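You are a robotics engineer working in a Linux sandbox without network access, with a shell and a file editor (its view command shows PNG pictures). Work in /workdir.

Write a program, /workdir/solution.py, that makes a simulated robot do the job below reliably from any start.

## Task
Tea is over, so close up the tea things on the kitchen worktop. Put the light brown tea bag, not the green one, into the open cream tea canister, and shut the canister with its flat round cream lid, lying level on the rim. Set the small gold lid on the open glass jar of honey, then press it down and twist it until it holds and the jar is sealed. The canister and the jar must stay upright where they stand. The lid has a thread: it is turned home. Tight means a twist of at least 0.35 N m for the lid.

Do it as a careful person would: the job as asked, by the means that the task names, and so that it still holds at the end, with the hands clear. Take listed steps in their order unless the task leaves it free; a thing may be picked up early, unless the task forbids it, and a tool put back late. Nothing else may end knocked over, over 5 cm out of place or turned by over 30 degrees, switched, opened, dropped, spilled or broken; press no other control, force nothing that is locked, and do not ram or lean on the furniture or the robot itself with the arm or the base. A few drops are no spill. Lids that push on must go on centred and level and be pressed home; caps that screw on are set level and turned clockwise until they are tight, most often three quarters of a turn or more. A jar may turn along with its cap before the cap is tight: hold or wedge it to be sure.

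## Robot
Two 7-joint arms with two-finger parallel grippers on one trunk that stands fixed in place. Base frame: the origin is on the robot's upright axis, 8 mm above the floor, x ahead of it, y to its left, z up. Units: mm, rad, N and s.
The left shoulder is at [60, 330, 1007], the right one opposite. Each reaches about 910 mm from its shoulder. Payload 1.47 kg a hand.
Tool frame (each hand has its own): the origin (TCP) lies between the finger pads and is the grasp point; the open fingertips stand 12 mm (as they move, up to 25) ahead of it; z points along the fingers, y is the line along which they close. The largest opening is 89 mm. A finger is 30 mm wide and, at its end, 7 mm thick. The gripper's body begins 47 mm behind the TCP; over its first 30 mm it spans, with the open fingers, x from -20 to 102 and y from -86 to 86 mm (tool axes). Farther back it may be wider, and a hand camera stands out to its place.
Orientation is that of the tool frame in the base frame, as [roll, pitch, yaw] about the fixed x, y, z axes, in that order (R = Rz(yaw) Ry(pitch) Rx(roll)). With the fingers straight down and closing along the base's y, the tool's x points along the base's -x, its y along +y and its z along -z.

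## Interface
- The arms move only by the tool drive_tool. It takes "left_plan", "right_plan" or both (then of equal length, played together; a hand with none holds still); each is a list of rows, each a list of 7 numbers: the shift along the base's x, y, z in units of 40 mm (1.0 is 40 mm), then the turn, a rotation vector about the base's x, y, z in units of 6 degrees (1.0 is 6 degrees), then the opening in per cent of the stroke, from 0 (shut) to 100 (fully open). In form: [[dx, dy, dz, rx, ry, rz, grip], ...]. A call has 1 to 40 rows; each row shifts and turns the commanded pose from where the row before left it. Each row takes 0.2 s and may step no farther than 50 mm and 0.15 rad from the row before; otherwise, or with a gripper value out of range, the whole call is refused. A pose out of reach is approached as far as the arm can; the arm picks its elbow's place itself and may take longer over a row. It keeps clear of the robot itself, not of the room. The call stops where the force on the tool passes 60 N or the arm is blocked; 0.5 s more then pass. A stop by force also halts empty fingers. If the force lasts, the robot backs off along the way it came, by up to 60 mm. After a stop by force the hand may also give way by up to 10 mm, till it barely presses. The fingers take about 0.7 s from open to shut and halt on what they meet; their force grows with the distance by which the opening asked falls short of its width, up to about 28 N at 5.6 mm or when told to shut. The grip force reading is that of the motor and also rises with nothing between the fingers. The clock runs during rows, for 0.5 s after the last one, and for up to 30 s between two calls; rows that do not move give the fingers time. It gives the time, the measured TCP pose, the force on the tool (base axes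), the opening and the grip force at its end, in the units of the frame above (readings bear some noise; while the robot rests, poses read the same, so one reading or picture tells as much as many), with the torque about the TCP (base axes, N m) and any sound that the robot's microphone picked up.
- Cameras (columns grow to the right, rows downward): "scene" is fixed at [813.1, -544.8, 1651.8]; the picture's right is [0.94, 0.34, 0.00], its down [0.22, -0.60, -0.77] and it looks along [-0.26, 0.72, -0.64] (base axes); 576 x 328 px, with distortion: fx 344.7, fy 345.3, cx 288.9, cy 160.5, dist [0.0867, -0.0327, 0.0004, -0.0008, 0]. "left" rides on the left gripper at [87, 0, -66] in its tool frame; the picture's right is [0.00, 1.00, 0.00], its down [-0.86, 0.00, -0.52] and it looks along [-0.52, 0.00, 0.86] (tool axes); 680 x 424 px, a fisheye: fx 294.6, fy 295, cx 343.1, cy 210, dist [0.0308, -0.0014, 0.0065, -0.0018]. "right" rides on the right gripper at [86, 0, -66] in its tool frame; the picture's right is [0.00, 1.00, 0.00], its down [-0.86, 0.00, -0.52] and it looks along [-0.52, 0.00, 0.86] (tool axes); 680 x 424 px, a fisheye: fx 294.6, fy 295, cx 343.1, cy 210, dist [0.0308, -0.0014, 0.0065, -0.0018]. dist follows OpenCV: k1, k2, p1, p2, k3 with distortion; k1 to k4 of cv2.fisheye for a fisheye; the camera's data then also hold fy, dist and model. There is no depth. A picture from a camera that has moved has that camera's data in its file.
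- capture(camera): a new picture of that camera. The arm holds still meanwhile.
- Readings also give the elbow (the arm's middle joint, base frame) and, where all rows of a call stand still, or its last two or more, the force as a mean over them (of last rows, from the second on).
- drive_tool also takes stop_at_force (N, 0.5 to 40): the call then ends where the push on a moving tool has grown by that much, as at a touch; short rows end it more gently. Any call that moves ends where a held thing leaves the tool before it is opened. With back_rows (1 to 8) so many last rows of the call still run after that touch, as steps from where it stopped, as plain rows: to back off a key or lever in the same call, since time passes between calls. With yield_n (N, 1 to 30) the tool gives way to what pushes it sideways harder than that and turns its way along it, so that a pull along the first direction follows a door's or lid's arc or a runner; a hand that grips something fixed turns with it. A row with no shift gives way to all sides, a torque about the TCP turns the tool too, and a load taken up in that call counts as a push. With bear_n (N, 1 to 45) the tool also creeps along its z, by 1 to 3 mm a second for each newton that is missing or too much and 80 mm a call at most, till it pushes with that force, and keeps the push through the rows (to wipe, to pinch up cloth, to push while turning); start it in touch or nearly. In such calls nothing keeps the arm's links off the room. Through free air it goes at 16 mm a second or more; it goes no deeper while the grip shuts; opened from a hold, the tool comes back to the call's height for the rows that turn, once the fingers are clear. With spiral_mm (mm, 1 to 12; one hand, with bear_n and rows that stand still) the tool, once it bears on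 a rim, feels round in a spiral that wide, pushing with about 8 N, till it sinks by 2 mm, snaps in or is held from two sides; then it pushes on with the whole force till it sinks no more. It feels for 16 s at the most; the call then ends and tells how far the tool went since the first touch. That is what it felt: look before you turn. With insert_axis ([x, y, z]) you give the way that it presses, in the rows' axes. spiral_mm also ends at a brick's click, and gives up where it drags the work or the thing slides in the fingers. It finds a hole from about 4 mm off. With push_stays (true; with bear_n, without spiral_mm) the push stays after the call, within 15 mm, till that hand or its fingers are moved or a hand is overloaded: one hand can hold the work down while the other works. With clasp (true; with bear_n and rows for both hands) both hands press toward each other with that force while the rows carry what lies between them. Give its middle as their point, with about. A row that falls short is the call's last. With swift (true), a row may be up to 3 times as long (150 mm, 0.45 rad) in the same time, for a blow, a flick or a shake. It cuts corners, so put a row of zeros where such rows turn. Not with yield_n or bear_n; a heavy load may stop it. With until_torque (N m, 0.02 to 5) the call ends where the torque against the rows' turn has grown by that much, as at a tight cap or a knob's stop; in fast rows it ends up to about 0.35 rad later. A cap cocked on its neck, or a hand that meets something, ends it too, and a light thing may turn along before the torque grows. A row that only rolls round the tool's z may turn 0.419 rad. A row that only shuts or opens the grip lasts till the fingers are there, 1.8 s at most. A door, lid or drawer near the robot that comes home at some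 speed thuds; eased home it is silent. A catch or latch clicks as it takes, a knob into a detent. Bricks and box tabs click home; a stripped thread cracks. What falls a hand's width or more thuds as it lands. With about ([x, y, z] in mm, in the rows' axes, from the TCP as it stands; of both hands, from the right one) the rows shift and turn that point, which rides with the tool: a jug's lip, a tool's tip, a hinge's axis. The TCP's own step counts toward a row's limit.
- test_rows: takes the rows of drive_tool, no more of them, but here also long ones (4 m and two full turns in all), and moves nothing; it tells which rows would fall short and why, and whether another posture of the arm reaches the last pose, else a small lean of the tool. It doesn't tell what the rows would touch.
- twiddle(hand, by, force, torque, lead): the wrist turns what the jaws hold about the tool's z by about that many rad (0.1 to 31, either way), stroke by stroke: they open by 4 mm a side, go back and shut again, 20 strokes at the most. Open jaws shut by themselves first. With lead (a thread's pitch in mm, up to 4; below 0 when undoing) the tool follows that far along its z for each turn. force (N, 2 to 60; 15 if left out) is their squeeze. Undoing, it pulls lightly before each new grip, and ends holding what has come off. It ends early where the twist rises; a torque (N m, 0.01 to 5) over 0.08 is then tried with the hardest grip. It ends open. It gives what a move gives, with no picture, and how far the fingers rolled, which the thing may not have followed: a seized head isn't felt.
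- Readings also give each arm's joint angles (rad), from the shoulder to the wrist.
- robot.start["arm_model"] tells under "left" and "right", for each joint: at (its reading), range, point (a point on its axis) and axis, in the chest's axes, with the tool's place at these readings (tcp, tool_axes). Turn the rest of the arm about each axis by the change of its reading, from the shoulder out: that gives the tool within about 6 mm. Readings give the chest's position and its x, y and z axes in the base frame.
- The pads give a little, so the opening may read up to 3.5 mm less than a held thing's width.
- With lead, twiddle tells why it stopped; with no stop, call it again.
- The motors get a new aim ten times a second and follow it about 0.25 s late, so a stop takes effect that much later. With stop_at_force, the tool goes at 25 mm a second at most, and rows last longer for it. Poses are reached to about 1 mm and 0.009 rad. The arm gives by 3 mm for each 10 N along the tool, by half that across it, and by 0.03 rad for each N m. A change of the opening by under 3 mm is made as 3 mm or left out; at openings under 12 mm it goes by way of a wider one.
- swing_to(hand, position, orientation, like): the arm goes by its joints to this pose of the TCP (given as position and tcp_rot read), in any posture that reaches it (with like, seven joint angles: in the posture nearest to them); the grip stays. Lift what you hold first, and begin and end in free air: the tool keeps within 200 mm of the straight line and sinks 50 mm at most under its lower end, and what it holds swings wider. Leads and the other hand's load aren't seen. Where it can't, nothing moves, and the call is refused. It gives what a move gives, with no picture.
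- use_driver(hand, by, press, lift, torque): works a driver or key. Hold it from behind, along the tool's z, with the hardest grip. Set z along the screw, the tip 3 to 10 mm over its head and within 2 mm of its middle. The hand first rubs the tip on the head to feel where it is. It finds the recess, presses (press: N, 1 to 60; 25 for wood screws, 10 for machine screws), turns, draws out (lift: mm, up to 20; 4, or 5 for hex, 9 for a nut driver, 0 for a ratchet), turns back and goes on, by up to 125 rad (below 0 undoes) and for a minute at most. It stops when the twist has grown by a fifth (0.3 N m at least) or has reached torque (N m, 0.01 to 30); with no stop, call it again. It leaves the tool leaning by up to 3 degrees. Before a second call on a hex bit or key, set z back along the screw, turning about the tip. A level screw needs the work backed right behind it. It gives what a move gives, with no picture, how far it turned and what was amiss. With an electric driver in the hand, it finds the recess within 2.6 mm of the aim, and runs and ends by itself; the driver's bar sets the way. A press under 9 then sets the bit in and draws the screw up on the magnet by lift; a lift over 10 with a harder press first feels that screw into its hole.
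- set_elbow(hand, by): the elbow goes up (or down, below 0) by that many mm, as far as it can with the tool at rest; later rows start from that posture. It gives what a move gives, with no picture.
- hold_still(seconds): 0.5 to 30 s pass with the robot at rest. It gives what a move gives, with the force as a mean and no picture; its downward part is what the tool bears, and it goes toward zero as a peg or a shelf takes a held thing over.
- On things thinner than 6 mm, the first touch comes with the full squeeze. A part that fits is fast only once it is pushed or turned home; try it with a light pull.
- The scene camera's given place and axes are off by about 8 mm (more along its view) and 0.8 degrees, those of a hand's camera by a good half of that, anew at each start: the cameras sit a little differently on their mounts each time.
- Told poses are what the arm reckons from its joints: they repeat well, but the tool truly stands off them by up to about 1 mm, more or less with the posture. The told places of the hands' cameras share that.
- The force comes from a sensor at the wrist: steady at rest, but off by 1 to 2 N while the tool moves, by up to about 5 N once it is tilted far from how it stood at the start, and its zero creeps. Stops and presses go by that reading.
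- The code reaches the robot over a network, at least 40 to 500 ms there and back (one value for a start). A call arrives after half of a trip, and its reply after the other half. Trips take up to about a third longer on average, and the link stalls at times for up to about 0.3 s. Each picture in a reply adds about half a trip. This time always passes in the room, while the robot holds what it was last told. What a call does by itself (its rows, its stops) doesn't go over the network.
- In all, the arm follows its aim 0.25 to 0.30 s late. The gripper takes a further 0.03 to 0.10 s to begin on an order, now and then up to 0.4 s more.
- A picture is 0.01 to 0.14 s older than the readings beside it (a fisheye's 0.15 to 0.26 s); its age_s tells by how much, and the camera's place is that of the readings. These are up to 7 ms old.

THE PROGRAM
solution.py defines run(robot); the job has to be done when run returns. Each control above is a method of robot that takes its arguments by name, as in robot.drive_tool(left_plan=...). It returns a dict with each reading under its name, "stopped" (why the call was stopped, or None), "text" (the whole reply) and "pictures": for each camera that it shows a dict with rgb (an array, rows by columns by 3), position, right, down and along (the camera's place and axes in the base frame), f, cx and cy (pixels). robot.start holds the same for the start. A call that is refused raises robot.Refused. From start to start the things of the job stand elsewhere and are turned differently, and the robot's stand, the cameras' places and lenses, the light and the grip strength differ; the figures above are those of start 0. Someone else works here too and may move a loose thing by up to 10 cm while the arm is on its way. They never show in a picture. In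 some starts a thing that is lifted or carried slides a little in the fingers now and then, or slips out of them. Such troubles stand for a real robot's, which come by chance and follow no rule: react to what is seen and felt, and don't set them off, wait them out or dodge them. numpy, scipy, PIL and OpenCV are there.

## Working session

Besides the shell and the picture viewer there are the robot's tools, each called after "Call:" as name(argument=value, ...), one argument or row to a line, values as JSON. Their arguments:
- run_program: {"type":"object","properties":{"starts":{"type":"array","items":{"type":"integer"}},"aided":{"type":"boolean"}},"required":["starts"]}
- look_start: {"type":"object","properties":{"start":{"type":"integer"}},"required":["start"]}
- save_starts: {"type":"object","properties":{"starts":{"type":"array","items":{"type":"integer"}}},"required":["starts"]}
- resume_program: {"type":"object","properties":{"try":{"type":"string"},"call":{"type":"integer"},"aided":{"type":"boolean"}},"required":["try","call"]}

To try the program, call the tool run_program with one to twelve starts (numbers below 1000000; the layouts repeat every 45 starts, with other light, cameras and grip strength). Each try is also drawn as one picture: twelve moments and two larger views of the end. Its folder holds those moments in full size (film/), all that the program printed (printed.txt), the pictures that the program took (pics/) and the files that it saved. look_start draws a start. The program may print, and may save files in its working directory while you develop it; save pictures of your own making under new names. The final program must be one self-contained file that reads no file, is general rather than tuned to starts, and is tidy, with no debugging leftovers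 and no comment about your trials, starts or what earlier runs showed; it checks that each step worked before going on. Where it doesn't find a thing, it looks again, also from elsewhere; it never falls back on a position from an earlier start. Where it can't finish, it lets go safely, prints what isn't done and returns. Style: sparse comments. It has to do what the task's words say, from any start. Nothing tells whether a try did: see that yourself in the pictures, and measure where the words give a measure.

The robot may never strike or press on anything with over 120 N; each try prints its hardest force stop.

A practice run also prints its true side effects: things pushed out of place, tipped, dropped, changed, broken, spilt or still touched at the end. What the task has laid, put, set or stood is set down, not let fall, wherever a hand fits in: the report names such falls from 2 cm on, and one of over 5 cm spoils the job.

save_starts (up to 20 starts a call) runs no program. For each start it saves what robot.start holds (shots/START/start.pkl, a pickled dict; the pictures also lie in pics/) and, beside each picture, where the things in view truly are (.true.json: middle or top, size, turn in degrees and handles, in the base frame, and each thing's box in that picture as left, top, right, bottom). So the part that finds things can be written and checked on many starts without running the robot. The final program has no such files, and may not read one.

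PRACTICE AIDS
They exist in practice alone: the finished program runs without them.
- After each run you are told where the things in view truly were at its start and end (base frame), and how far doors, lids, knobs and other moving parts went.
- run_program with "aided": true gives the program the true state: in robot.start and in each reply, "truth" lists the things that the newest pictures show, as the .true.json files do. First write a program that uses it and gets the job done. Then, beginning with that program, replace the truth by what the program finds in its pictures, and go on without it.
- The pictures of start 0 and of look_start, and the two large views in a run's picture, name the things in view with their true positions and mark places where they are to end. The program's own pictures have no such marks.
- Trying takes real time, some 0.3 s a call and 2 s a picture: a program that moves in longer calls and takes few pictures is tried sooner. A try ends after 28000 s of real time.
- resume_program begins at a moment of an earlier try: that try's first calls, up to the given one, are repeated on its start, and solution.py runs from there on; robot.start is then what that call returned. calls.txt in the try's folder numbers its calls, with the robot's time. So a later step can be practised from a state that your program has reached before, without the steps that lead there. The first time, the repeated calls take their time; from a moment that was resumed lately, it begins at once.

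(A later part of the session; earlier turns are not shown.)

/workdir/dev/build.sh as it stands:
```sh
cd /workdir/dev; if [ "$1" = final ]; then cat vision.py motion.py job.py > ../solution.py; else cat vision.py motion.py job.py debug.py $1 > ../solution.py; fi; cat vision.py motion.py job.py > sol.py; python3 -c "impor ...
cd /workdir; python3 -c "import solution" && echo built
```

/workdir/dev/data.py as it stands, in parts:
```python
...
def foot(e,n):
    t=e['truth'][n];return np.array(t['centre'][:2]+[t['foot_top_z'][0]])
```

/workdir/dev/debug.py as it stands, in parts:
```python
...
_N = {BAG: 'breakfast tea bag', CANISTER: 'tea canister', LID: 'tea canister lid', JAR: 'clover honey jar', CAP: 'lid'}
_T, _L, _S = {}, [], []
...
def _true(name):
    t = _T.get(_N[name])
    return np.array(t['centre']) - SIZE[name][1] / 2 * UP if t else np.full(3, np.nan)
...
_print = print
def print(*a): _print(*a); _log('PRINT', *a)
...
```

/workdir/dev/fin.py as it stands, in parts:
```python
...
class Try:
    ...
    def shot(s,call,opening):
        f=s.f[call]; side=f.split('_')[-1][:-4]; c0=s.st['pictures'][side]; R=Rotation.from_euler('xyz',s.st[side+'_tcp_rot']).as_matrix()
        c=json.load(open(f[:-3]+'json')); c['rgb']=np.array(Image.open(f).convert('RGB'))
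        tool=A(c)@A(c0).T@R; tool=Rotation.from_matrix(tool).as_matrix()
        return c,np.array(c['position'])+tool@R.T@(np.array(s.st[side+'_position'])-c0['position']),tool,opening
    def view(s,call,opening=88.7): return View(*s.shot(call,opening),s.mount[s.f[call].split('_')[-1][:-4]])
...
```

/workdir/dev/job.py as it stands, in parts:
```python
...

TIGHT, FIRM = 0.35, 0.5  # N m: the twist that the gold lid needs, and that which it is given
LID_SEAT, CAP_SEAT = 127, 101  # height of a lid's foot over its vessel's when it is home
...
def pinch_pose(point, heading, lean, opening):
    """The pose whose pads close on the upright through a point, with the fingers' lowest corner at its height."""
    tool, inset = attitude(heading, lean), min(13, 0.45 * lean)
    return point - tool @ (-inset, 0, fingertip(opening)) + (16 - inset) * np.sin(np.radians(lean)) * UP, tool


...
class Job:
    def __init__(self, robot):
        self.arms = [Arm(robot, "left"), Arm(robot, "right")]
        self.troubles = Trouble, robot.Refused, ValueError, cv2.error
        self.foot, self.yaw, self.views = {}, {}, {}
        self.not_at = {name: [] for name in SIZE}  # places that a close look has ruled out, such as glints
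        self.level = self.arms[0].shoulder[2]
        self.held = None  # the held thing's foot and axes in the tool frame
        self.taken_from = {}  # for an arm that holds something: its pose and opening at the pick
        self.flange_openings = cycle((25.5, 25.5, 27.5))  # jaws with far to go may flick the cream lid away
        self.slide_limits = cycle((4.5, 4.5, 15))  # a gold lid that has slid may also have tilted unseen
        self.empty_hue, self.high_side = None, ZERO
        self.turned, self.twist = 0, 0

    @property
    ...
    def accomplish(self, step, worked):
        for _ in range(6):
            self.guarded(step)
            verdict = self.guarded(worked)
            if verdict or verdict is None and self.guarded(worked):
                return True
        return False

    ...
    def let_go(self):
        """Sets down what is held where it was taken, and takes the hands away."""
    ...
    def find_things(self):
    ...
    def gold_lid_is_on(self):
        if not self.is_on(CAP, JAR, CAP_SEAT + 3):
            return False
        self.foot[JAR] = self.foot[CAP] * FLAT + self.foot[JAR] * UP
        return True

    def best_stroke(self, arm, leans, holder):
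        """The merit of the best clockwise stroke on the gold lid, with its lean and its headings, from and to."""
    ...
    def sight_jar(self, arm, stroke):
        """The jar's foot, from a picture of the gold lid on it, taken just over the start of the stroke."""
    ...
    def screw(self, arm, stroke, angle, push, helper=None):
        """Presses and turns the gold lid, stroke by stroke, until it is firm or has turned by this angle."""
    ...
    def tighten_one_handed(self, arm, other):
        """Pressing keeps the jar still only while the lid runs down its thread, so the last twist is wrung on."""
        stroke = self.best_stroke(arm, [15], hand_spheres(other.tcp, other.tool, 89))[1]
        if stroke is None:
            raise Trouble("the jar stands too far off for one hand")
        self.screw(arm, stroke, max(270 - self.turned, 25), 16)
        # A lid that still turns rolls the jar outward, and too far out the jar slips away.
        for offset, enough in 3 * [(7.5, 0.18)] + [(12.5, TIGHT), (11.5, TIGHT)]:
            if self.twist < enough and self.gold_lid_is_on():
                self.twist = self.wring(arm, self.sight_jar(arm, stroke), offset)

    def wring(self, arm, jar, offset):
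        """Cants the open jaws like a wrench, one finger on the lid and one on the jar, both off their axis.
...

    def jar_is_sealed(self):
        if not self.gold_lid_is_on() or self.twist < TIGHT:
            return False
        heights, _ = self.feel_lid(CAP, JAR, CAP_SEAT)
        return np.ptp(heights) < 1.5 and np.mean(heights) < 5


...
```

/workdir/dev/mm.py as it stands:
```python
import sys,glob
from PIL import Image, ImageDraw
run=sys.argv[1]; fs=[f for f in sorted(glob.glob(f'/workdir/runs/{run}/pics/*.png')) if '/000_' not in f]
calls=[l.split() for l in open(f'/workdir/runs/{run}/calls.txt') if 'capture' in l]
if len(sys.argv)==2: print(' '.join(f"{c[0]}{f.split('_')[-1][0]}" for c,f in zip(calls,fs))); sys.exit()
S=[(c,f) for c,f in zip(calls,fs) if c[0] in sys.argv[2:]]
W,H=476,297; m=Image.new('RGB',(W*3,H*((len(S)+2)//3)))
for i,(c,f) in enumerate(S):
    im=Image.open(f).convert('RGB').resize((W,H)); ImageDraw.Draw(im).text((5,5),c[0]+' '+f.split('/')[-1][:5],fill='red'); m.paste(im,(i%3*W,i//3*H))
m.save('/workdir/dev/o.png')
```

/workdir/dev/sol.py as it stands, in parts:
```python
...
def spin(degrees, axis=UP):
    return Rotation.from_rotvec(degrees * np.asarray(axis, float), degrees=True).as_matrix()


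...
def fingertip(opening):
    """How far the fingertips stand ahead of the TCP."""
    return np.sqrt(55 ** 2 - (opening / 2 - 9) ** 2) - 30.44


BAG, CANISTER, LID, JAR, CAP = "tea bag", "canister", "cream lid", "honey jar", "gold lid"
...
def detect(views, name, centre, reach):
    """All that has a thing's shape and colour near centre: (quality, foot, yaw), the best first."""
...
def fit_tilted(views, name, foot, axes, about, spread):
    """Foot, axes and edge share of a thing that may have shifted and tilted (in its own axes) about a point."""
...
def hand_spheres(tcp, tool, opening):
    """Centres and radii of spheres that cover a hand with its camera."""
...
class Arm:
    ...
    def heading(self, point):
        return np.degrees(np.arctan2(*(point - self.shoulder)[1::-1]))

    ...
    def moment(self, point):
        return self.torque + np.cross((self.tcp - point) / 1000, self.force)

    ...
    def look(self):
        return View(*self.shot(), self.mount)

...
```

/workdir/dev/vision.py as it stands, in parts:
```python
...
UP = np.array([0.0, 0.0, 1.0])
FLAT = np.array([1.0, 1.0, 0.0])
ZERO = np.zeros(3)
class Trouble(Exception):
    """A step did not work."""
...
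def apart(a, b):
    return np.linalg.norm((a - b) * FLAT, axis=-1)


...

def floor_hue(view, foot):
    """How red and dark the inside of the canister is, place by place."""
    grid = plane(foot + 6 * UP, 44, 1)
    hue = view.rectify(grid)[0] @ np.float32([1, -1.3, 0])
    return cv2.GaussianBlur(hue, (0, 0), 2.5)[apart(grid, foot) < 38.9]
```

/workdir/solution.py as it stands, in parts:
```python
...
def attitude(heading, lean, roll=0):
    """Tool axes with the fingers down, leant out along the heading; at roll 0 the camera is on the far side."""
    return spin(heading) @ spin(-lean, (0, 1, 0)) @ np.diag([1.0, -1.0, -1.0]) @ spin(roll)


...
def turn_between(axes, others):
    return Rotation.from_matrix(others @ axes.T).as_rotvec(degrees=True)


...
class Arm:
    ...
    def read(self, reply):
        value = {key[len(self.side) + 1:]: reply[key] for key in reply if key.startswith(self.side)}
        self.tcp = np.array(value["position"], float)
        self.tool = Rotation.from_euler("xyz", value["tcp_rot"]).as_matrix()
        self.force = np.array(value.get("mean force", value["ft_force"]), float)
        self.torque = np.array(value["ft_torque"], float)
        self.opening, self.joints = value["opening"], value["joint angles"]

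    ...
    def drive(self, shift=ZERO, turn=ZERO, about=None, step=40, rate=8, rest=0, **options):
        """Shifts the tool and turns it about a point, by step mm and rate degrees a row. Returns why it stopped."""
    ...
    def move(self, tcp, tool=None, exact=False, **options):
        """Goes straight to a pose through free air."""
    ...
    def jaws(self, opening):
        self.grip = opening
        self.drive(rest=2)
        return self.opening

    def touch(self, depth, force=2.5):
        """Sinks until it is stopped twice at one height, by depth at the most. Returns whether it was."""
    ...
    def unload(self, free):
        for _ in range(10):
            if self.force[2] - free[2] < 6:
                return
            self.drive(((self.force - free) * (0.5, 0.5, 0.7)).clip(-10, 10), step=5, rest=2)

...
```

```bash
cd /workdir/dev; cat > t_720.py <<'E'
from fin import *
t=Try('154_start720127'); f=np.array([496,-667,1019.])
for a,b in ((210,212),(292,294),(320,322),(324,326),(344,346),(362,364),(387,389),(426,428),(455,457),(459,461)):
    d=detect([t.view(a),t.view(b)],CAP,f,130); print(a,b,[(round(float(q),2),x) for q,x,_ in d]); f=d[0][1]
E
python3 t_720.py; sed -n '298,362p;432,456p' ../runs/154_start720127/calls.txt | awk '{printf "%s:%s ",$1,$2}'; python3 mm.py 154_start720127 212 294 322 346 364 389 428 457 461
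```

```text
210 212 [(0.85, array([ 494.4, -666. , 1020.3]))]
292 294 [(0.84, array([ 493.2, -663.4, 1017.8]))]
320 322 [(0.9, array([ 540.9, -668. , 1017. ]))]
324 326 [(0.91, array([ 539.8, -668.1, 1018.5]))]
344 346 [(0.9, array([ 551.6, -664.9, 1017.4]))]
362 364 [(0.89, array([ 562.8, -661.4, 1016.7]))]
387 389 [(0.9, array([ 561.6, -660. , 1017.2]))]
426 428 [(0.9, array([ 561.5, -656.1, 1017.1]))]
455 457 [(0.9, array([ 614.5, -659.5, 1012.8]))]
459 461 [(0.82, array([ 613.8, -659.2, 1014.8]))]
298:448.1 299:450.1 300:451.4 301:452.4 302:455.4 303:457.0 304:458.6 305:460.4 306:462.2 307:464.0 308:465.8 309:467.2 310:468.7 311:469.9 312:471.1 313:472.3 314:473.5 315:475.1 316:477.7 317:481.9 318:483.1 319:486.1 320:486.2 321:487.4 322:487.5 323:488.8 324:488.9 325:490.9 326:491.0 327:492.3 328:494.1 329:495.7 330:495.8 331:497.9 332:498.9 333:500.2 334:501.2 335:502.2 336:503.2 337:506.5 338:508.1 339:509.9 340:511.7 341:515.9 342:517.1 343:520.1 344:520.2 345:522.2 346:522.3 347:523.6 348:525.4 349:527.0 350:527.0 351:529.1 352:531.1 353:532.1 354:533.1 355:535.9 356:537.5 357:539.3 358:541.1 359:545.3 360:546.5 361:548.8 362:548.8 432:652.0 433:654.1 434:655.3 435:657.1 436:658.1 437:660.9 438:662.5 439:664.1 440:665.9 441:667.7 442:669.5 443:671.3 444:672.5 445:673.9 446:675.1 447:676.3 448:677.5 449:678.9 450:680.5 451:682.9 452:687.1 453:688.3 454:690.5 455:690.6 456:691.9 
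```

View /workdir/dev/o.png

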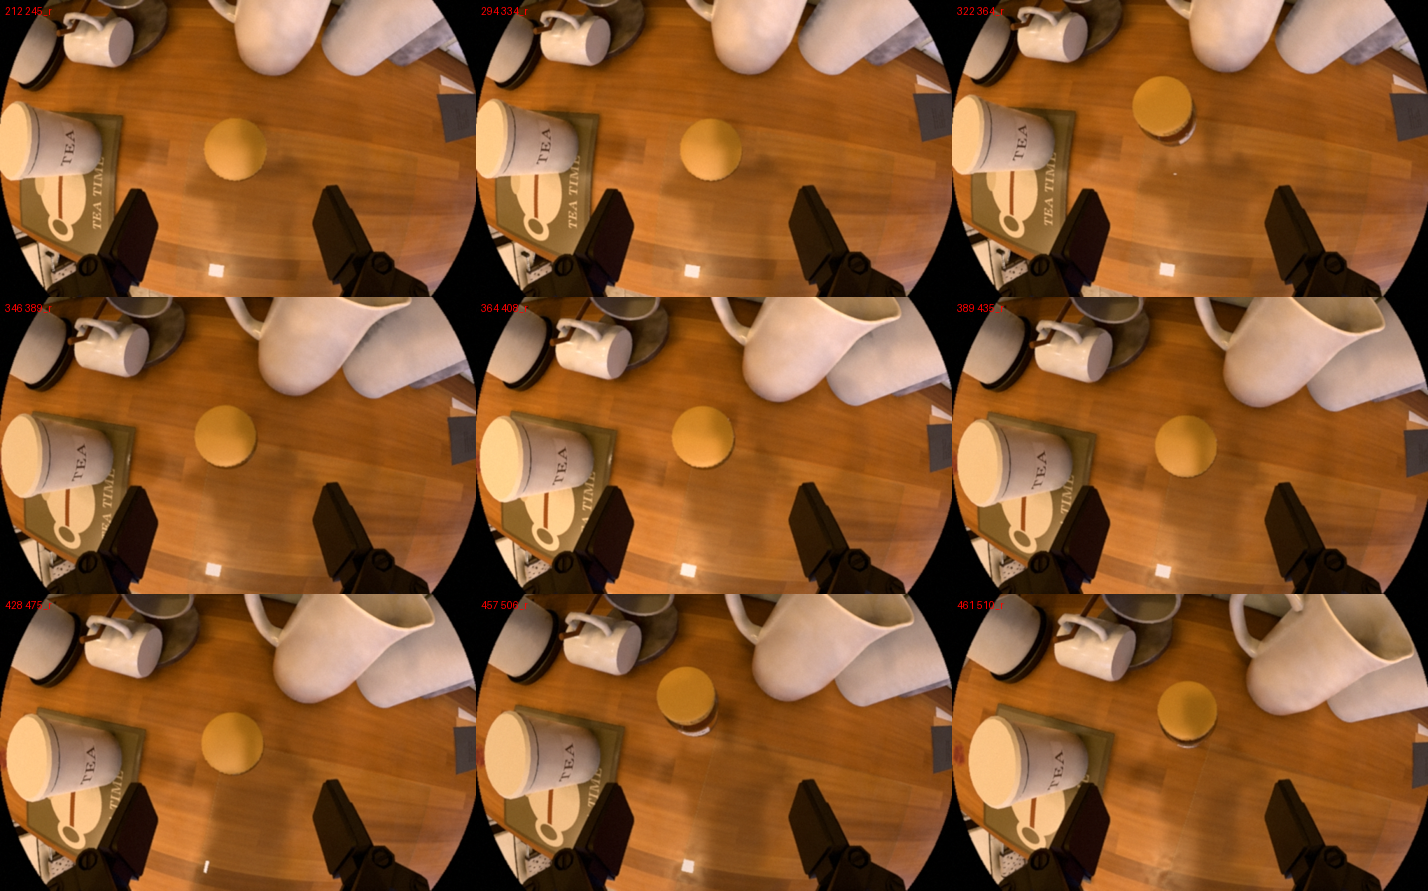

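```bash
cd /workdir/dev; cat > x20.py <<'E'

_rel = lambda: (_T['lid']['yaw'] - _T[_N[JAR]]['yaw']) % 360
_d1, _w1, _X = Arm.drive, Job.wring, {}
def _d2(self, *a, **k):
    r = _d1(self, *a, **k)
    if k.get('step') == 0.7: _X['free'] = self.force * 0
    if k.get('step') == 2 and k.get('rest') == 2:
        ax = _X['ax']; tip = self.tcp + self.tool @ (15, 44.5, fingertip(89) - 8); v = self.look()
        f, a2, sh = fit_tilted([v], CAP, _true(CAP), np.eye(3), _true(JAR), (10, 10, 1, 2, 2))
        _print('F', self.force @ ax, 'M', 10 * self.moment(tip) @ ax, 'tip', (tip - _X['jar']) @ ax, 'lid', ((_true(CAP) - tip) @ ax)[:2], 'seen', ((f - tip) @ ax)[:2], '%.2f' % sh,
               'jar', ((_true(JAR) - _X['jar']) @ ax)[:2], 'yaw', _T[_N[JAR]]['yaw'], 'rel', _rel(), 'tilt', _T[_N[JAR]]['tilt'], r[:30])
    return r
def _w2(self, arm, jar, offset):
    _X.update(ax=spin(arm.heading(jar) + 30), jar=jar); _print('wring', offset, 'err', jar - _true(JAR), 'rel', _rel())
    r = _w1(self, arm, jar, offset); _print('->', r); return r
Arm.drive, Job.wring = _d2, _w2
def _setup(robot):
    job = Job(robot); arm = job.arms[1]; arm.mount = np.array(MOUNT); arm.shot()
    job.foot = {JAR: _true(JAR), CAP: _true(CAP), CANISTER: np.array([678., -452, 916])}; job.level = job.foot[JAR][2]
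    return job, arm, job.best_stroke(arm, [15], hand_spheres(job.arms[0].tcp, job.arms[0].tool, 89))[1]
def _run(robot):
    job, arm, stroke = _setup(robot)
    job.wring(arm, job.sight_jar(arm, stroke), 7.5)
E
python3 - >> x20.py <<'E'
from fin import *
print('MOUNT =',Try('154_start720127').mount['right'].round(3).tolist())
E
tail -1 x20.py; sh build.sh x20.py
```

```text
MOUNT = [3.32, 0.676, 8.101, -0.161, 0.365, 1.184]
built
```

Call:
resume_program(
  try="154_start720127",
  call=298,
  aided=true,
)

```text
start 720127: the program ran to its end; ended at 494 s after 37 calls; force stops 1, the hardest at 73 N; side effects: s clover honey jar was pushed out of place; picture: runs/156_start720127/film.png
truly, at the start (base frame, mm): breakfast tea bag middle [577.0, -369.0, 919.0], turned -47.0 degrees; tea canister middle [681.0, -450.0, 983.0], turned -47.0 degrees; tea canister lid middle [708.0, -288.0, 928.0], turned -47.0 degrees; clover honey jar middle [496.0, -667.0, 972.0], turned -79.0 degrees
truly, at the end (base frame, mm): breakfast tea bag middle [676.0, -452.0, 923.0], turned -9.0 degrees; tea canister middle [678.0, -452.0, 983.0], turned -45.0 degrees; tea canister lid middle [678.0, -452.0, 1055.0], turned -100.0 degrees; clover honey jar middle [549.0, -668.0, 972.0], turned -14.0 degrees
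truly, parts that move: front right ring knob turns from 0 (shut) to 165 (open) degrees: 0 at the start, 0 to 0 on the way, 0 at the end; top oven dial turns from 0 (shut) to 200 (open) degrees: 0 at the start, 0 to 0 on the way, 0 at the end; kettle lid turns from 0 (shut) to 82 (open) degrees: -0 at the start, -0 to -0 on the way, -0 at the end; cutlery unit right drawer slides from 0 (shut) to 417 (open) mm: 0 at the start, 0 to 0 on the way, 0 at the end; kettle switch turns from 0 (shut) to 14 (open) degrees: -0 at the start, -0 to -0 on the way, -0 at the end
wring 7.5 err [0.4 0.5 0. ] rel 163.0
F [ 1.4 -0.2  5.8] M [ 2.2  0.3 -0.2] tip [ -6.8 -29.7 114.2] lid [ 7.4 29.2] seen [ 7.5 27.8] 0.75 jar [ 0.6 -0.5] yaw -98.0 rel 163.0 tilt 0 
F [-1.1 -0.1 15.4] M [8.9 1.3 1. ] tip [ -5.9 -30.  113.9] lid [ 7.6 28.6] seen [ 7.5 27.8] 0.70 jar [ 1.8 -1.3] yaw -99.0 rel 163.0 tilt 0 
F [-1.5  0.  23.9] M [12.8  1.4  0.8] tip [ -4.9 -29.3 113.9] lid [ 7.6 28.1] seen [ 8.2 27.7] 0.67 jar [ 2.7 -1.2] yaw -100.0 rel 163.0 tilt 0 
F [-1.8  0.7 31.8] M [16.   1.2  0.9] tip [ -4.6 -29.7 113.4] lid [10.5 27.9] seen [10.6 26.9] 0.69 jar [ 5.8 -1.8] yaw -98.0 rel 156.0 tilt 0 
F [-2.5  0.5 41.5] M [19.3  0.6  1.1] tip [ -4.5 -29.  113.1] lid [13.6 25.7] seen [13.1 24.8] 0.80 jar [ 9.1 -3.4] yaw -98.0 rel 150.0 tilt 0 
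F [-3.5  0.8 49.5] M [18.8  0.6  1.7] tip [ -4.3 -29.  112.6] lid [15.5 24.9] seen [15.5 23.7] 0.73 jar [11.2 -4.1] yaw -97.0 rel 143.0 tilt 0 
F [-1.8  0.7 54.4] M [25.1  0.8  2.2] tip [ -4.9 -28.8 112.3] lid [16.1 24.7] seen [16.4 23.3] 0.79 jar [11.2 -4.1] yaw -98.0 rel 144.0 tilt 0 
F [-2.1  0.9 55. ] M [28.  -0.1  1.5] tip [ -5.3 -28.4 112.1] lid [16.5 24.3] seen [17. 23.] 0.73 jar [11.2 -4.1] yaw -99.0 rel 144.0 tilt 0 
F [ 0.5  0.6 54. ] M [25.6 -1.6  0.1] tip [ -5.7 -28.1 112.2] lid [16.9 24. ] seen [16.5 23.1] 0.74 jar [11.2 -4.1] yaw -99.0 rel 144.0 tilt 0 
F [-1.5  3.9 11.9] M [ 5.9  2.8 -0.4] tip [-15.6 -28.1  73.6] lid [71.4 29.9] seen [71.3 29.5] 0.08 jar [55.8  1.7] yaw -14.0 rel 144.0 tilt 0 stopped in row 3 (right hand):
-> 0.2454456765165407
```

```bash
cd /workdir/dev; grep -c "development hooks" ../solution.py; sh build.sh final; cmp ../solution.py final_v151.py && echo "sources = v151"; cp job.py job_v151.py; ls ../runs | tail -3
sed 's/job.wring(arm, job.sight_jar(arm, stroke), 7.5)/job.wring(arm, job.sight_jar(arm, stroke), 12.5)/' x20.py > x21.py; sh build.sh x21.py
```

```text
1
built
sources = v151
154_start921056
154_start932373
156_start720127
built
```

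Call:
resume_program(
  try="154_start720127",
  call=330,
  aided=true,
)

```text
start 720127: the program ran to its end; ended at 524 s after 18 calls; force stops 1, the hardest at 102 N; side effects: none; picture: runs/157_start720127/film.png
truly, at the start (base frame, mm): breakfast tea bag middle [577.0, -369.0, 919.0], turned -47.0 degrees; tea canister middle [681.0, -450.0, 983.0], turned -47.0 degrees; tea canister lid middle [708.0, -288.0, 928.0], turned -47.0 degrees; clover honey jar middle [496.0, -667.0, 972.0], turned -79.0 degrees
truly, at the end (base frame, mm): tea canister middle [678.0, -452.0, 983.0], turned -45.0 degrees; tea canister lid middle [678.0, -452.0, 1055.0], turned -100.0 degrees; clover honey jar middle [547.0, -665.0, 972.0], turned -47.0 degrees
wring 12.5 err [ 0.2 -0.7  0. ] rel 143.0
F [ 0.6 -0.2  2. ] M [ 0.6  0.4 -0.2] tip [-12.2 -27.8 107.1] lid [18.7 31.1] seen [19.2 32.4] 0.79 jar [6.5 3.3] yaw -47.0 rel 144.0 tilt 0 
-> 0.0
```

```bash
cd /workdir; grep -v SHOT runs/157_start720127/log.txt | sed 's/ op .* q / q /' | cut -c1-230; echo; grep -v SHOT runs/156_start720127/log.txt | sed 's/ op .* q / q /' | cut -c1-230 | sed -n '3,9p'
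```

```text
r move<travel<sight_jar<g<run p [ 541.1 -667.6 1086. ] d [0.2 0.1 2. ] F [0.3 0.  0.1] Tz -0.01 q [-0.1  0.2 -0.6  1.5  0.3  1.2 -0.7] 
CALL sight_jar (array([ 0.2, -0.7,  0. ]), [np.float64(0.8347330250673823)])
r move<wring<g<run p [ 514.2 -650.9 1080.9] d [-26.9  16.7  -5.1] F [0.6 0.1 0.2] Tz 0.02 q [ 0.2  0.1 -0.6  1.8 -0.8  1.1  0. ] 
r move<wring<g<run p [ 513.7 -650.6 1011.2] d [ -0.5   0.3 -69.7] F [0.7 0.  0.2] Tz 0.00 q [ 0.2  0.1 -0.6  2.  -0.8  1.   0.2] 
r move<wring<g<run p [ 514.1 -658.7 1007.9] d [ 0.4 -8.1 -3.3] F [ 0.7 -0.1  0.1] Tz 0.01 q [ 0.2  0.1 -0.6  2.  -0.9  1.   0.2] 
r move<wring<g<run p [ 512.7 -659.  1007. ] d [-1.4 -0.3 -0.9] F [0.9 0.  0.1] Tz -0.01 q [ 0.2  0.1 -0.6  2.  -0.8  1.   0.2] 
r move<wring<g<run p [ 514.  -658.5 1008. ] d [1.3 0.5 1. ] F [0.6 0.  0.1] Tz 0.02 q [ 0.2  0.1 -0.6  2.  -0.8  1.   0.2] 
r move<wring<g<run p [ 512.8 -658.7 1006.6] d [-1.2 -0.2 -1.4] F [ 0.8 -0.2  0.2] Tz 0.00 q [ 0.2  0.1 -0.6  2.  -0.8  1.   0.2] 
r wring<g<run p [ 512.9 -659.   998.4] d [ 0.1 -0.3 -8.2] F [0.8 0.  0.2] Tz -0.01 q [ 0.3  0.2 -0.7  2.  -0.8  0.9  0.2] d): the force on the tool changed by as mu
r wring<g<run p [ 513.4 -659.4  993.4] d [ 0.5 -0.4 -5. ] F [ 0.6 -0.3  2. ] Tz 0.00 q [ 0.3  0.2 -0.7  2.  -0.8  0.9  0.2] 
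r wring<g<run p [ 514.1 -656.4  995.9] d [0.7 3.  2.5] F [ 0.6 -0.2  0.2] Tz 0.02 q [ 0.2  0.2 -0.7  2.  -0.7  0.9  0.1] 
r move<wring<g<run p [ 513.9 -647.9 1076. ] d [-0.2  8.5 80.1] F [0.8 0.1 0. ] Tz -0.01 q [ 0.3  0.1 -0.7  1.8 -0.7  1.1 -0. ] 
CALL wring 12.5:0

r move<wring<g<run p [ 472.8 -646.2 1082.9] d [-21.5  16.9  -2. ] F [0.5 0.1 0.2] Tz 0.03 q [-0.1 -0.1 -0.3  1.9 -0.8  1.2  0. ] 
r move<wring<g<run p [ 472.4 -645.4 1013.1] d [ -0.4   0.8 -69.8] F [0.3 0.  0.4] Tz 0.04 q [-0.1 -0.  -0.3  2.1 -0.9  1.   0.2] 
r move<wring<g<run p [ 472.2 -652.8 1009.8] d [-0.2 -7.4 -3.3] F [0.4 0.3 0.1] Tz 0.05 q [-0.1  0.  -0.3  2.1 -0.9  1.   0.2] 
r move<wring<g<run p [ 472.1 -654.4 1008.9] d [-0.1 -1.6 -0.9] F [0.6 0.3 0.1] Tz 0.02 q [-0.1  0.  -0.3  2.1 -0.8  1.   0.2] 
r move<wring<g<run p [ 471.6 -652.5 1009. ] d [-0.5  1.9  0.1] F [ 0.6 -0.2  0.1] Tz 0.01 q [-0.1  0.  -0.3  2.1 -0.9  1.   0.2] 
r move<wring<g<run p [ 471.8 -654.4 1008.9] d [ 0.2 -1.9 -0.1] F [0.5 0.2 0. ] Tz 0.03 q [-0.1  0.  -0.3  2.1 -0.9  1.   0.2] 
r wring<g<run p [ 472.3 -654.4 1002.8] d [ 0.5  0.  -6.1] F [ 0.3 -0.1  0.9] Tz 0.01 q [-0.1  0.  -0.3  2.1 -0.9  1.   0.2] d): the force on the tool changed by as mu
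```

```bash
cd /workdir/dev; cmp job.py job_v151.py && python3 - <<'E'
s=open('job.py').read()
a=s.index('        self.screw(arm, stroke, max(270 - self.turned, 25), 16)'); b=s.index('    def jar_is_sealed')
new='''        if self.jar_place is None:
            self.jar_place = self.foot[JAR]
        self.screw(arm, stroke, max(270 - self.turned, 25), 16)
        for _ in range(3):  # a lid that still turns rolls the jar outward, so the first grips are near its axis
            if self.twist > WRUNG or self.wring(arm, self.jar_in_place(arm, stroke), 7.5, 12.5):
                break
        for offset, enough in (12.5, WRUNG), (11.8, TIGHT), (12.5, TIGHT):
            if self.twist < enough:
                self.wring(arm, self.jar_in_place(arm, stroke), offset, 14.8)
        self.jar_in_place(arm, stroke)

    def jar_in_place(self, arm, stroke):
        """The jar's foot, after setting the jar back where it stood if it has slid."""
        for _ in range(3):
            if not self.gold_lid_is_on():
                raise Trouble("cannot find the gold lid on the jar")
            jar = self.sight_jar(arm, stroke)
            if apart(jar, self.jar_place) < 18:
                return jar
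            arm.move(*pinch_pose(jar + (CAP_SEAT + 3.5) * UP, stroke[1], stroke[0], 57), exact=True, step=8)
            if abs(arm.jaws(0) - 57) < 4:
                arm.drive(7 * UP, step=2)
                arm.drive((self.jar_place - jar) * FLAT, step=3, stop_at_force=6)
                arm.touch(14, 4)
            arm.jaws(68)
        raise Trouble("cannot set the jar back in its place")

    def wring(self, arm, jar, offset, limit):
        """Cants the open jaws like a wrench, one finger on the lid and one on the jar, both off their axis.

        The push that holds the jar down goes through the lid. Past the limit of the offset the jar would shoot
        out, so the hand eases off there. Returns whether the jar stayed within it.
        """
        axes = spin(arm.heading(jar) + 30)
        beside_jar, beside_lid = np.sqrt(np.square([34, 28.3]) - offset ** 2)
        drop = np.sqrt(89 ** 2 + 8 ** 2 - (beside_jar + beside_lid) ** 2)
        cant = np.degrees(np.arctan2(drop, beside_jar + beside_lid) - np.arctan2(8, 89))
        on_lid, hinge = jar + axes @ (-offset, -beside_lid, 115), axes[:, 0]
        tool, pad = spin(-cant, hinge) @ axes @ attitude(0, 0), (15, 44.5, fingertip(89) - 8)
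        tcp, arm.grip = on_lid - tool @ pad, 89
        for shift in (0, 6, 80), (0, 6, 10), (0, -2, 6):
            arm.move(tcp + axes @ shift, tool, exact=True)
        free, idle, lid = arm.force, arm.moment(on_lid), jar + CAP_SEAT * UP
        arm.drive(-10 * UP, step=0.7, stop_at_force=2.5)
        lever = (beside_lid + np.sqrt(26 ** 2 - offset ** 2)) / 1000  # any longer and the jar tips

        def couple():
            return (arm.moment(on_lid) - idle) @ hinge

        def bear(push):
            arm.drive(((arm.force - free - push * UP) * (0.4, 0.4, 0.6)).clip(-7, 7),
                      np.clip(1.2 * (couple() - lever * push), -1, 1) * hinge, on_lid, step=2, rest=2)

        for push in 8, 16, 24, 32, 40, 48, *[55] * 11:
            bear(push)
            lid = follow_gold_lid(arm.look(), lid, hinge)
            offset = (lid - arm.tcp - arm.tool @ pad) @ hinge
            self.twist = max(self.twist, 0.76 * couple() * offset / drop)  # friction takes the rest of the couple
            stayed = offset < limit and arm.tcp[2] > tcp[2] - 8
            if not stayed or self.twist > WRUNG:
                break
        for push in range(push - 8, 7, -7):
            if arm.tcp[2] > tcp[2] - 8:
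                bear(push)
        arm.unload(free)
        arm.drive(turn=turn_between(arm.tool, tool) + 4 * hinge, about=on_lid, rate=1)
        arm.move(arm.tcp + axes @ (0, 8, 80), step=5)
        return stayed

'''
s=s[:a]+new+s[b:]
s=s.replace('TIGHT, FIRM = 0.35, 0.5  # N m: the twist that the gold lid needs, and that which it is given','TIGHT, WRUNG, FIRM = 0.35, 0.42, 0.5  # N m: the twist that the gold lid needs, and the aims for one hand and for two')
s=s.replace('        self.turned, self.twist = 0, 0\n','        self.turned, self.twist, self.jar_place = 0, 0, None\n')
open('job.py','w').write(s)
v=open('vision.py').read(); open('vision_v151.py','w').write(v)
v=v.replace('def floor_hue(','''def follow_gold_lid(view, foot, way):
    """The foot of the gold lid on its jar, which may have gone a little along a way."""
    fits = [fit_tilted([view], CAP, foot + d * way, np.eye(3), foot - CAP_SEAT * UP, (10, 10, 1, 2, 2))
            for d in (0, 3, 6)]
    seen, _, share = max(fits, key=lambda f: f[2] - 0.01 * apart(f[0], foot))
    return seen if share > 0.4 else foot


def floor_hue(''')
open('vision.py','w').write(v)
E
cat > x22.py <<'E'

_rel = lambda: (_T['lid']['yaw'] - _T[_N[JAR]]['yaw']) % 360
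_f1, _w1, _E, _R0, _P0 = follow_gold_lid, Job.wring, [], [0], [ZERO]
def follow_gold_lid(view, foot, way):
    r = _f1(view, foot, way); tip = view.tcp + view.tool @ (15, 44.5, fingertip(89) - 8)
    _E.append(((r - tip) @ way, (r - _true(CAP)) @ way, _T[_N[JAR]]['tilt'])); return r
def _w2(self, arm, jar, offset, limit):
    _E.clear(); a = (_R0[0] - _rel()) % 360; d = apart(_P0[0], _true(JAR)); r = _w1(self, arm, jar, offset, limit); E = np.array(_E)
    _print(' w%s at %.0f: %d>%d n%d off %.1f>%.1f err %.1f..%.1f tilt %d tw %.2f' % (offset, d, a, (_R0[0] - _rel()) % 360, len(E), E[0, 0], E[-1, 0], E[:, 1].min(), E[:, 1].max(), E[:, 2].max(), self.twist)); return r
Job.wring = _w2
def _run(robot):
    job = Job(robot)
    if robot.start['t'] > 50:
        arm = job.arms[1]; arm.mount = np.array([3.32, 0.676, 8.101, -0.161, 0.365, 1.184]); arm.shot()
        job.foot = {JAR: _true(JAR), CAP: _true(CAP), CANISTER: np.array([678., -452, 916])}; job.level = job.foot[JAR][2]
        _R0[0], _P0[0], job.turned = 54, _true(JAR), 270; Job.screw = lambda *a: None
    else:
        job.find_things(); assert job.accomplish(job.set_on_gold_lid, job.gold_lid_is_on)
        _R0[0], _P0[0] = _rel(), _true(JAR)
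    Job.plan_hold = lambda *a: None
    print(job.accomplish(job.tighten_gold_lid, lambda: job.gold_lid_is_on() and job.twist >= TIGHT), 'turn', (_R0[0] - _rel()) % 360, 'moved %.0f' % apart(_P0[0], _true(JAR)))
    job.let_go()
E
sh build.sh x22.py; grep -c jar_in_place ../solution.py
```

```text
built
4
```

Call:
resume_program(
  try="154_start720127",
  call=298,
  aided=true,
)

```text
start 720127: the program ran to its end; ended at 726 s after 227 calls; force stops 0; side effects: none; picture: runs/158_start720127/film.png
truly, at the start (base frame, mm): breakfast tea bag middle [577.0, -369.0, 919.0], turned -47.0 degrees; tea canister middle [681.0, -450.0, 983.0], turned -47.0 degrees; tea canister lid middle [708.0, -288.0, 928.0], turned -47.0 degrees; clover honey jar middle [496.0, -667.0, 972.0], turned -79.0 degrees
truly, at the end (base frame, mm): tea canister middle [678.0, -452.0, 983.0], turned -45.0 degrees; tea canister lid middle [678.0, -452.0, 1055.0], turned -100.0 degrees; clover honey jar middle [494.0, -664.0, 972.0], turned -107.0 degrees; lid middle [494.0, -664.0, 1024.0], turned 37.0 degrees
 w7.5 at 0: 251>265 n6 off 7.0>13.1 err -0.4..0.2 tilt 0 tw 0.29
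 w7.5 at 1: 270>271 n15 off 8.7>12.5 err -0.5..0.5 tilt 2 tw 0.42
 w7.5 at 8: 270>270 n17 off 7.5>9.8 err -0.9..0.3 tilt 1 tw 0.42
 w12.5 at 9: 271>271 n4 off 13.7>15.7 err -10.8..-0.1 tilt 0 tw 0.42
True turn 270.0 moved 1
```

```bash
cd /workdir/dev; sed -i 's/TIGHT, WRUNG, FIRM = 0.35, 0.42, 0.5/TIGHT, WRUNG, FIRM = 0.35, 0.39, 0.5/; s/if not stayed or self.twist > WRUNG:/if not stayed or self.twist > WRUNG + 0.04:/' job.py; grep -n WRUNG job.py; sh build.sh x22.py
```

```text
5:TIGHT, WRUNG, FIRM = 0.35, 0.39, 0.5  # N m: the twist that the gold lid needs, and the aims for one hand and for two
610:            if self.twist > WRUNG or self.wring(arm, self.jar_in_place(arm, stroke), 7.5, 12.5):
612:        for offset, enough in (12.5, WRUNG), (11.8, TIGHT), (12.5, TIGHT):
665:            if not stayed or self.twist > WRUNG + 0.04:
built
```

Call:
run_program(
  starts=[111061,720127,1126,1162,1171,1207,1216,1252],
  aided=true,
)

```text
start 111061: the program ran to its end; ended at 344 s after 234 calls; force stops 0; side effects: none; picture: runs/159_start111061/film.png
truly, at the start (base frame, mm): breakfast tea bag middle [615.0, -384.0, 914.0], turned -50.0 degrees; tea canister middle [715.0, -470.0, 978.0], turned -50.0 degrees; tea canister lid middle [750.0, -310.0, 924.0], turned -50.0 degrees; clover honey jar middle [504.0, -610.0, 967.0], turned 160.0 degrees
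truly, at the end (base frame, mm): breakfast tea bag middle [615.0, -384.0, 914.0], turned -50.0 degrees; tea canister middle [715.0, -470.0, 978.0], turned -50.0 degrees; tea canister lid middle [750.0, -310.0, 924.0], turned -50.0 degrees; clover honey jar middle [502.0, -607.0, 967.0], turned 143.0 degrees; lid middle [502.0, -607.0, 1020.0], turned 51.0 degrees
truly, parts that move: front right ring knob turns from 0 (shut) to 165 (open) degrees: 0 at the start, 0 to 0 on the way, 0 at the end; back right ring knob turns from 0 (shut) to 165 (open) degrees: 0 at the start, 0 to 0 on the way, 0 at the end; top oven dial turns from 0 (shut) to 200 (open) degrees: 0 at the start, 0 to 0 on the way, 0 at the end
 w7.5 at 2: 244>258 n17 off 6.9>11.5 err 0.3..2.3 tilt 2 tw 0.38
 w12.5 at 3: 258>258 n4 off 12.5>14.9 err 0.9..3.9 tilt 0 tw 0.38
True turn 258.0 moved 2

start 720127: the program ran to its end; ended at 340 s after 224 calls; force stops 0; side effects: none; picture: runs/159_start720127/film.png
truly, at the start (base frame, mm): breakfast tea bag middle [577.0, -369.0, 919.0], turned -47.0 degrees; tea canister middle [681.0, -450.0, 983.0], turned -47.0 degrees; tea canister lid middle [708.0, -288.0, 928.0], turned -47.0 degrees; clover honey jar middle [496.0, -667.0, 972.0], turned -79.0 degrees
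truly, at the end (base frame, mm): breakfast tea bag middle [577.0, -369.0, 919.0], turned -47.0 degrees; tea canister middle [681.0, -450.0, 983.0], turned -47.0 degrees; tea canister lid middle [708.0, -288.0, 928.0], turned -47.0 degrees; clover honey jar middle [496.0, -666.0, 972.0], turned -99.0 degrees; lid middle [496.0, -666.0, 1024.0], turned 43.0 degrees
truly, parts that move: front right ring knob turns from 0 (shut) to 165 (open) degrees: 0 at the start, 0 to 0 on the way, 0 at the end; top oven dial turns from 0 (shut) to 200 (open) degrees: 0 at the start, 0 to 0 on the way, 0 at the end
 w7.5 at 2: 250>257 n4 off 8.9>12.9 err -0.2..0.3 tilt 0 tw 0.20
 w7.5 at 11: 260>271 n7 off 7.8>13.4 err -0.7..0.3 tilt 0 tw 0.40
True turn 271.0 moved 1

start 1126: the program ran to its end; ended at 313 s after 189 calls; force stops 0; side effects: none; picture: runs/159_start1126/film.png
truly, at the start (base frame, mm): breakfast tea bag middle [615.0, -384.0, 914.0], turned -50.0 degrees; tea canister middle [715.0, -470.0, 978.0], turned -50.0 degrees; tea canister lid middle [750.0, -310.0, 924.0], turned -50.0 degrees; clover honey jar middle [504.0, -610.0, 967.0], turned 160.0 degrees
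truly, at the end (base frame, mm): breakfast tea bag middle [615.0, -384.0, 914.0], turned -50.0 degrees; tea canister middle [715.0, -470.0, 978.0], turned -50.0 degrees; tea canister lid middle [750.0, -310.0, 924.0], turned -50.0 degrees; clover honey jar middle [504.0, -604.0, 967.0], turned 141.0 degrees; lid middle [504.0, -604.0, 1020.0], turned 52.0 degrees
truly, parts that move: front right ring knob turns from 0 (shut) to 165 (open) degrees: 0 at the start, 0 to 0 on the way, 0 at the end; back right ring knob turns from 0 (shut) to 165 (open) degrees: 0 at the start, 0 to 0 on the way, 0 at the end; top oven dial turns from 0 (shut) to 200 (open) degrees: 0 at the start, 0 to 0 on the way, 0 at the end
 w7.5 at 3: 243>256 n11 off 7.9>12.7 err -0.6..0.2 tilt 1 tw 0.41
True turn 256.0 moved 4

start 1162: the program ran to its end; ended at 558 s after 324 calls; force stops 0; side effects: none; picture: runs/159_start1162/film.png
truly, at the start (base frame, mm): breakfast tea bag middle [578.0, -369.0, 919.0], turned -47.0 degrees; tea canister middle [681.0, -450.0, 983.0], turned -47.0 degrees; tea canister lid middle [708.0, -288.0, 928.0], turned -47.0 degrees; clover honey jar middle [496.0, -667.0, 972.0], turned -79.0 degrees
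truly, at the end (base frame, mm): breakfast tea bag middle [578.0, -369.0, 919.0], turned -47.0 degrees; tea canister middle [681.0, -450.0, 983.0], turned -47.0 degrees; tea canister lid middle [708.0, -288.0, 928.0], turned -47.0 degrees; clover honey jar middle [499.0, -662.0, 972.0], turned -91.0 degrees; lid middle [499.0, -662.0, 1024.0], turned 52.0 degrees
truly, parts that move: front right ring knob turns from 0 (shut) to 165 (open) degrees: 0 at the start, 0 to 0 on the way, 0 at the end; top oven dial turns from 0 (shut) to 200 (open) degrees: 0 at the start, 0 to 0 on the way, 0 at the end; kettle lid turns from 0 (shut) to 82 (open) degrees: -0 at the start, -0 to -0 on the way, -0 at the end; cutlery unit right drawer slides from 0 (shut) to 417 (open) mm: 0 at the start, 0 to 0 on the way, 0 at the end
 w7.5 at 3: 248>263 n6 off 7.4>13.3 err -0.7..0.9 tilt 1 tw 0.35
 w7.5 at 5: 266>266 n17 off 6.8>9.4 err -0.8..0.2 tilt 2 tw 0.35
 w12.5 at 5: 267>271 n17 off 12.4>14.3 err -0.5..0.6 tilt 1 tw 0.42
True turn 271.0 moved 6

start 1171: the program ran to its end; ended at 334 s after 184 calls; force stops 0; side effects: none; picture: runs/159_start1171/film.png
truly, at the start (base frame, mm): breakfast tea bag middle [615.0, -384.0, 914.0], turned -50.0 degrees; tea canister middle [715.0, -470.0, 978.0], turned -50.0 degrees; tea canister lid middle [750.0, -310.0, 924.0], turned -50.0 degrees; clover honey jar middle [504.0, -610.0, 967.0], turned 160.0 degrees
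truly, at the end (base frame, mm): breakfast tea bag middle [615.0, -384.0, 914.0], turned -50.0 degrees; tea canister middle [715.0, -470.0, 978.0], turned -50.0 degrees; tea canister lid middle [750.0, -310.0, 924.0], turned -50.0 degrees; clover honey jar middle [499.0, -605.0, 967.0], turned 140.0 degrees; lid middle [499.0, -605.0, 1020.0], turned 51.0 degrees
truly, parts that move: front right ring knob turns from 0 (shut) to 165 (open) degrees: 0 at the start, 0 to 0 on the way, 0 at the end; back right ring knob turns from 0 (shut) to 165 (open) degrees: 0 at the start, 0 to 0 on the way, 0 at the end; top oven dial turns from 0 (shut) to 200 (open) degrees: 0 at the start, 0 to 0 on the way, 0 at the end
 w7.5 at 6: 244>256 n9 off 8.3>13.1 err -1.7..0.2 tilt 2 tw 0.41
True turn 257.0 moved 6

start 1207: the program ran to its end; ended at 409 s after 264 calls; force stops 0; side effects: none; picture: runs/159_start1207/film.png
truly, at the start (base frame, mm): breakfast tea bag middle [578.0, -369.0, 919.0], turned -47.0 degrees; tea canister middle [681.0, -450.0, 983.0], turned -47.0 degrees; tea canister lid middle [708.0, -288.0, 928.0], turned -47.0 degrees; clover honey jar middle [496.0, -667.0, 972.0], turned -79.0 degrees
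truly, at the end (base frame, mm): breakfast tea bag middle [578.0, -369.0, 919.0], turned -47.0 degrees; tea canister middle [681.0, -450.0, 983.0], turned -47.0 degrees; tea canister lid middle [708.0, -288.0, 928.0], turned -47.0 degrees; clover honey jar middle [489.0, -662.0, 972.0], turned -82.0 degrees; lid middle [489.0, -662.0, 1024.0], turned 63.0 degrees
truly, parts that move: front right ring knob turns from 0 (shut) to 165 (open) degrees: 0 at the start, 0 to 0 on the way, 0 at the end; top oven dial turns from 0 (shut) to 200 (open) degrees: 0 at the start, 0 to 0 on the way, 0 at the end
 w7.5 at 5: 265>270 n17 off 7.5>10.0 err -0.2..1.0 tilt 3 tw 0.34
 w12.5 at 7: 270>271 n17 off 12.9>13.1 err -0.3..1.6 tilt 2 tw 0.40
True turn 270.0 moved 8

start 1216: the program ran to its end; ended at 353 s after 209 calls; force stops 0; side effects: none; picture: runs/159_start1216/film.png
truly, at the start (base frame, mm): breakfast tea bag middle [616.0, -384.0, 914.0], turned -50.0 degrees; tea canister middle [715.0, -470.0, 978.0], turned -50.0 degrees; tea canister lid middle [750.0, -310.0, 924.0], turned -50.0 degrees; clover honey jar middle [504.0, -610.0, 967.0], turned 161.0 degrees
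truly, at the end (base frame, mm): breakfast tea bag middle [616.0, -384.0, 914.0], turned -50.0 degrees; tea canister middle [715.0, -470.0, 978.0], turned -50.0 degrees; tea canister lid middle [750.0, -310.0, 924.0], turned -50.0 degrees; clover honey jar middle [505.0, -606.0, 967.0], turned 130.0 degrees; lid middle [505.0, -606.0, 1020.0], turned 47.0 degrees
truly, parts that move: front right ring knob turns from 0 (shut) to 165 (open) degrees: 0 at the start, 0 to 0 on the way, 0 at the end; back right ring knob turns from 0 (shut) to 165 (open) degrees: 0 at the start, 0 to 0 on the way, 0 at the end; top oven dial turns from 0 (shut) to 200 (open) degrees: 0 at the start, 0 to 0 on the way, 0 at the end
 w7.5 at 4: 235>243 n3 off 9.9>13.2 err 2.4..4.0 tilt 0 tw 0.16
 w7.5 at 3: 243>249 n8 off 10.0>12.7 err 1.4..3.0 tilt 1 tw 0.42
True turn 251.0 moved 3

start 1252: the program ran to its end; ended at 300 s after 205 calls; force stops 0; side effects: none; picture: runs/159_start1252/film.png
truly, at the start (base frame, mm): breakfast tea bag middle [578.0, -369.0, 919.0], turned -47.0 degrees; tea canister middle [681.0, -450.0, 983.0], turned -47.0 degrees; tea canister lid middle [708.0, -288.0, 928.0], turned -47.0 degrees; clover honey jar middle [496.0, -667.0, 972.0], turned -79.0 degrees
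truly, at the end (base frame, mm): breakfast tea bag middle [578.0, -369.0, 919.0], turned -47.0 degrees; tea canister middle [681.0, -450.0, 983.0], turned -47.0 degrees; tea canister lid middle [708.0, -288.0, 928.0], turned -47.0 degrees; clover honey jar middle [499.0, -664.0, 972.0], turned -95.0 degrees; lid middle [499.0, -664.0, 1024.0], turned 49.0 degrees
truly, parts that move: front right ring knob turns from 0 (shut) to 165 (open) degrees: 0 at the start, 0 to 0 on the way, 0 at the end; top oven dial turns from 0 (shut) to 200 (open) degrees: 0 at the start, 0 to 0 on the way, 0 at the end
 w7.5 at 2: 248>266 n17 off 6.8>12.4 err -1.1..0.3 tilt 1 tw 0.41
True turn 269.0 moved 4
```

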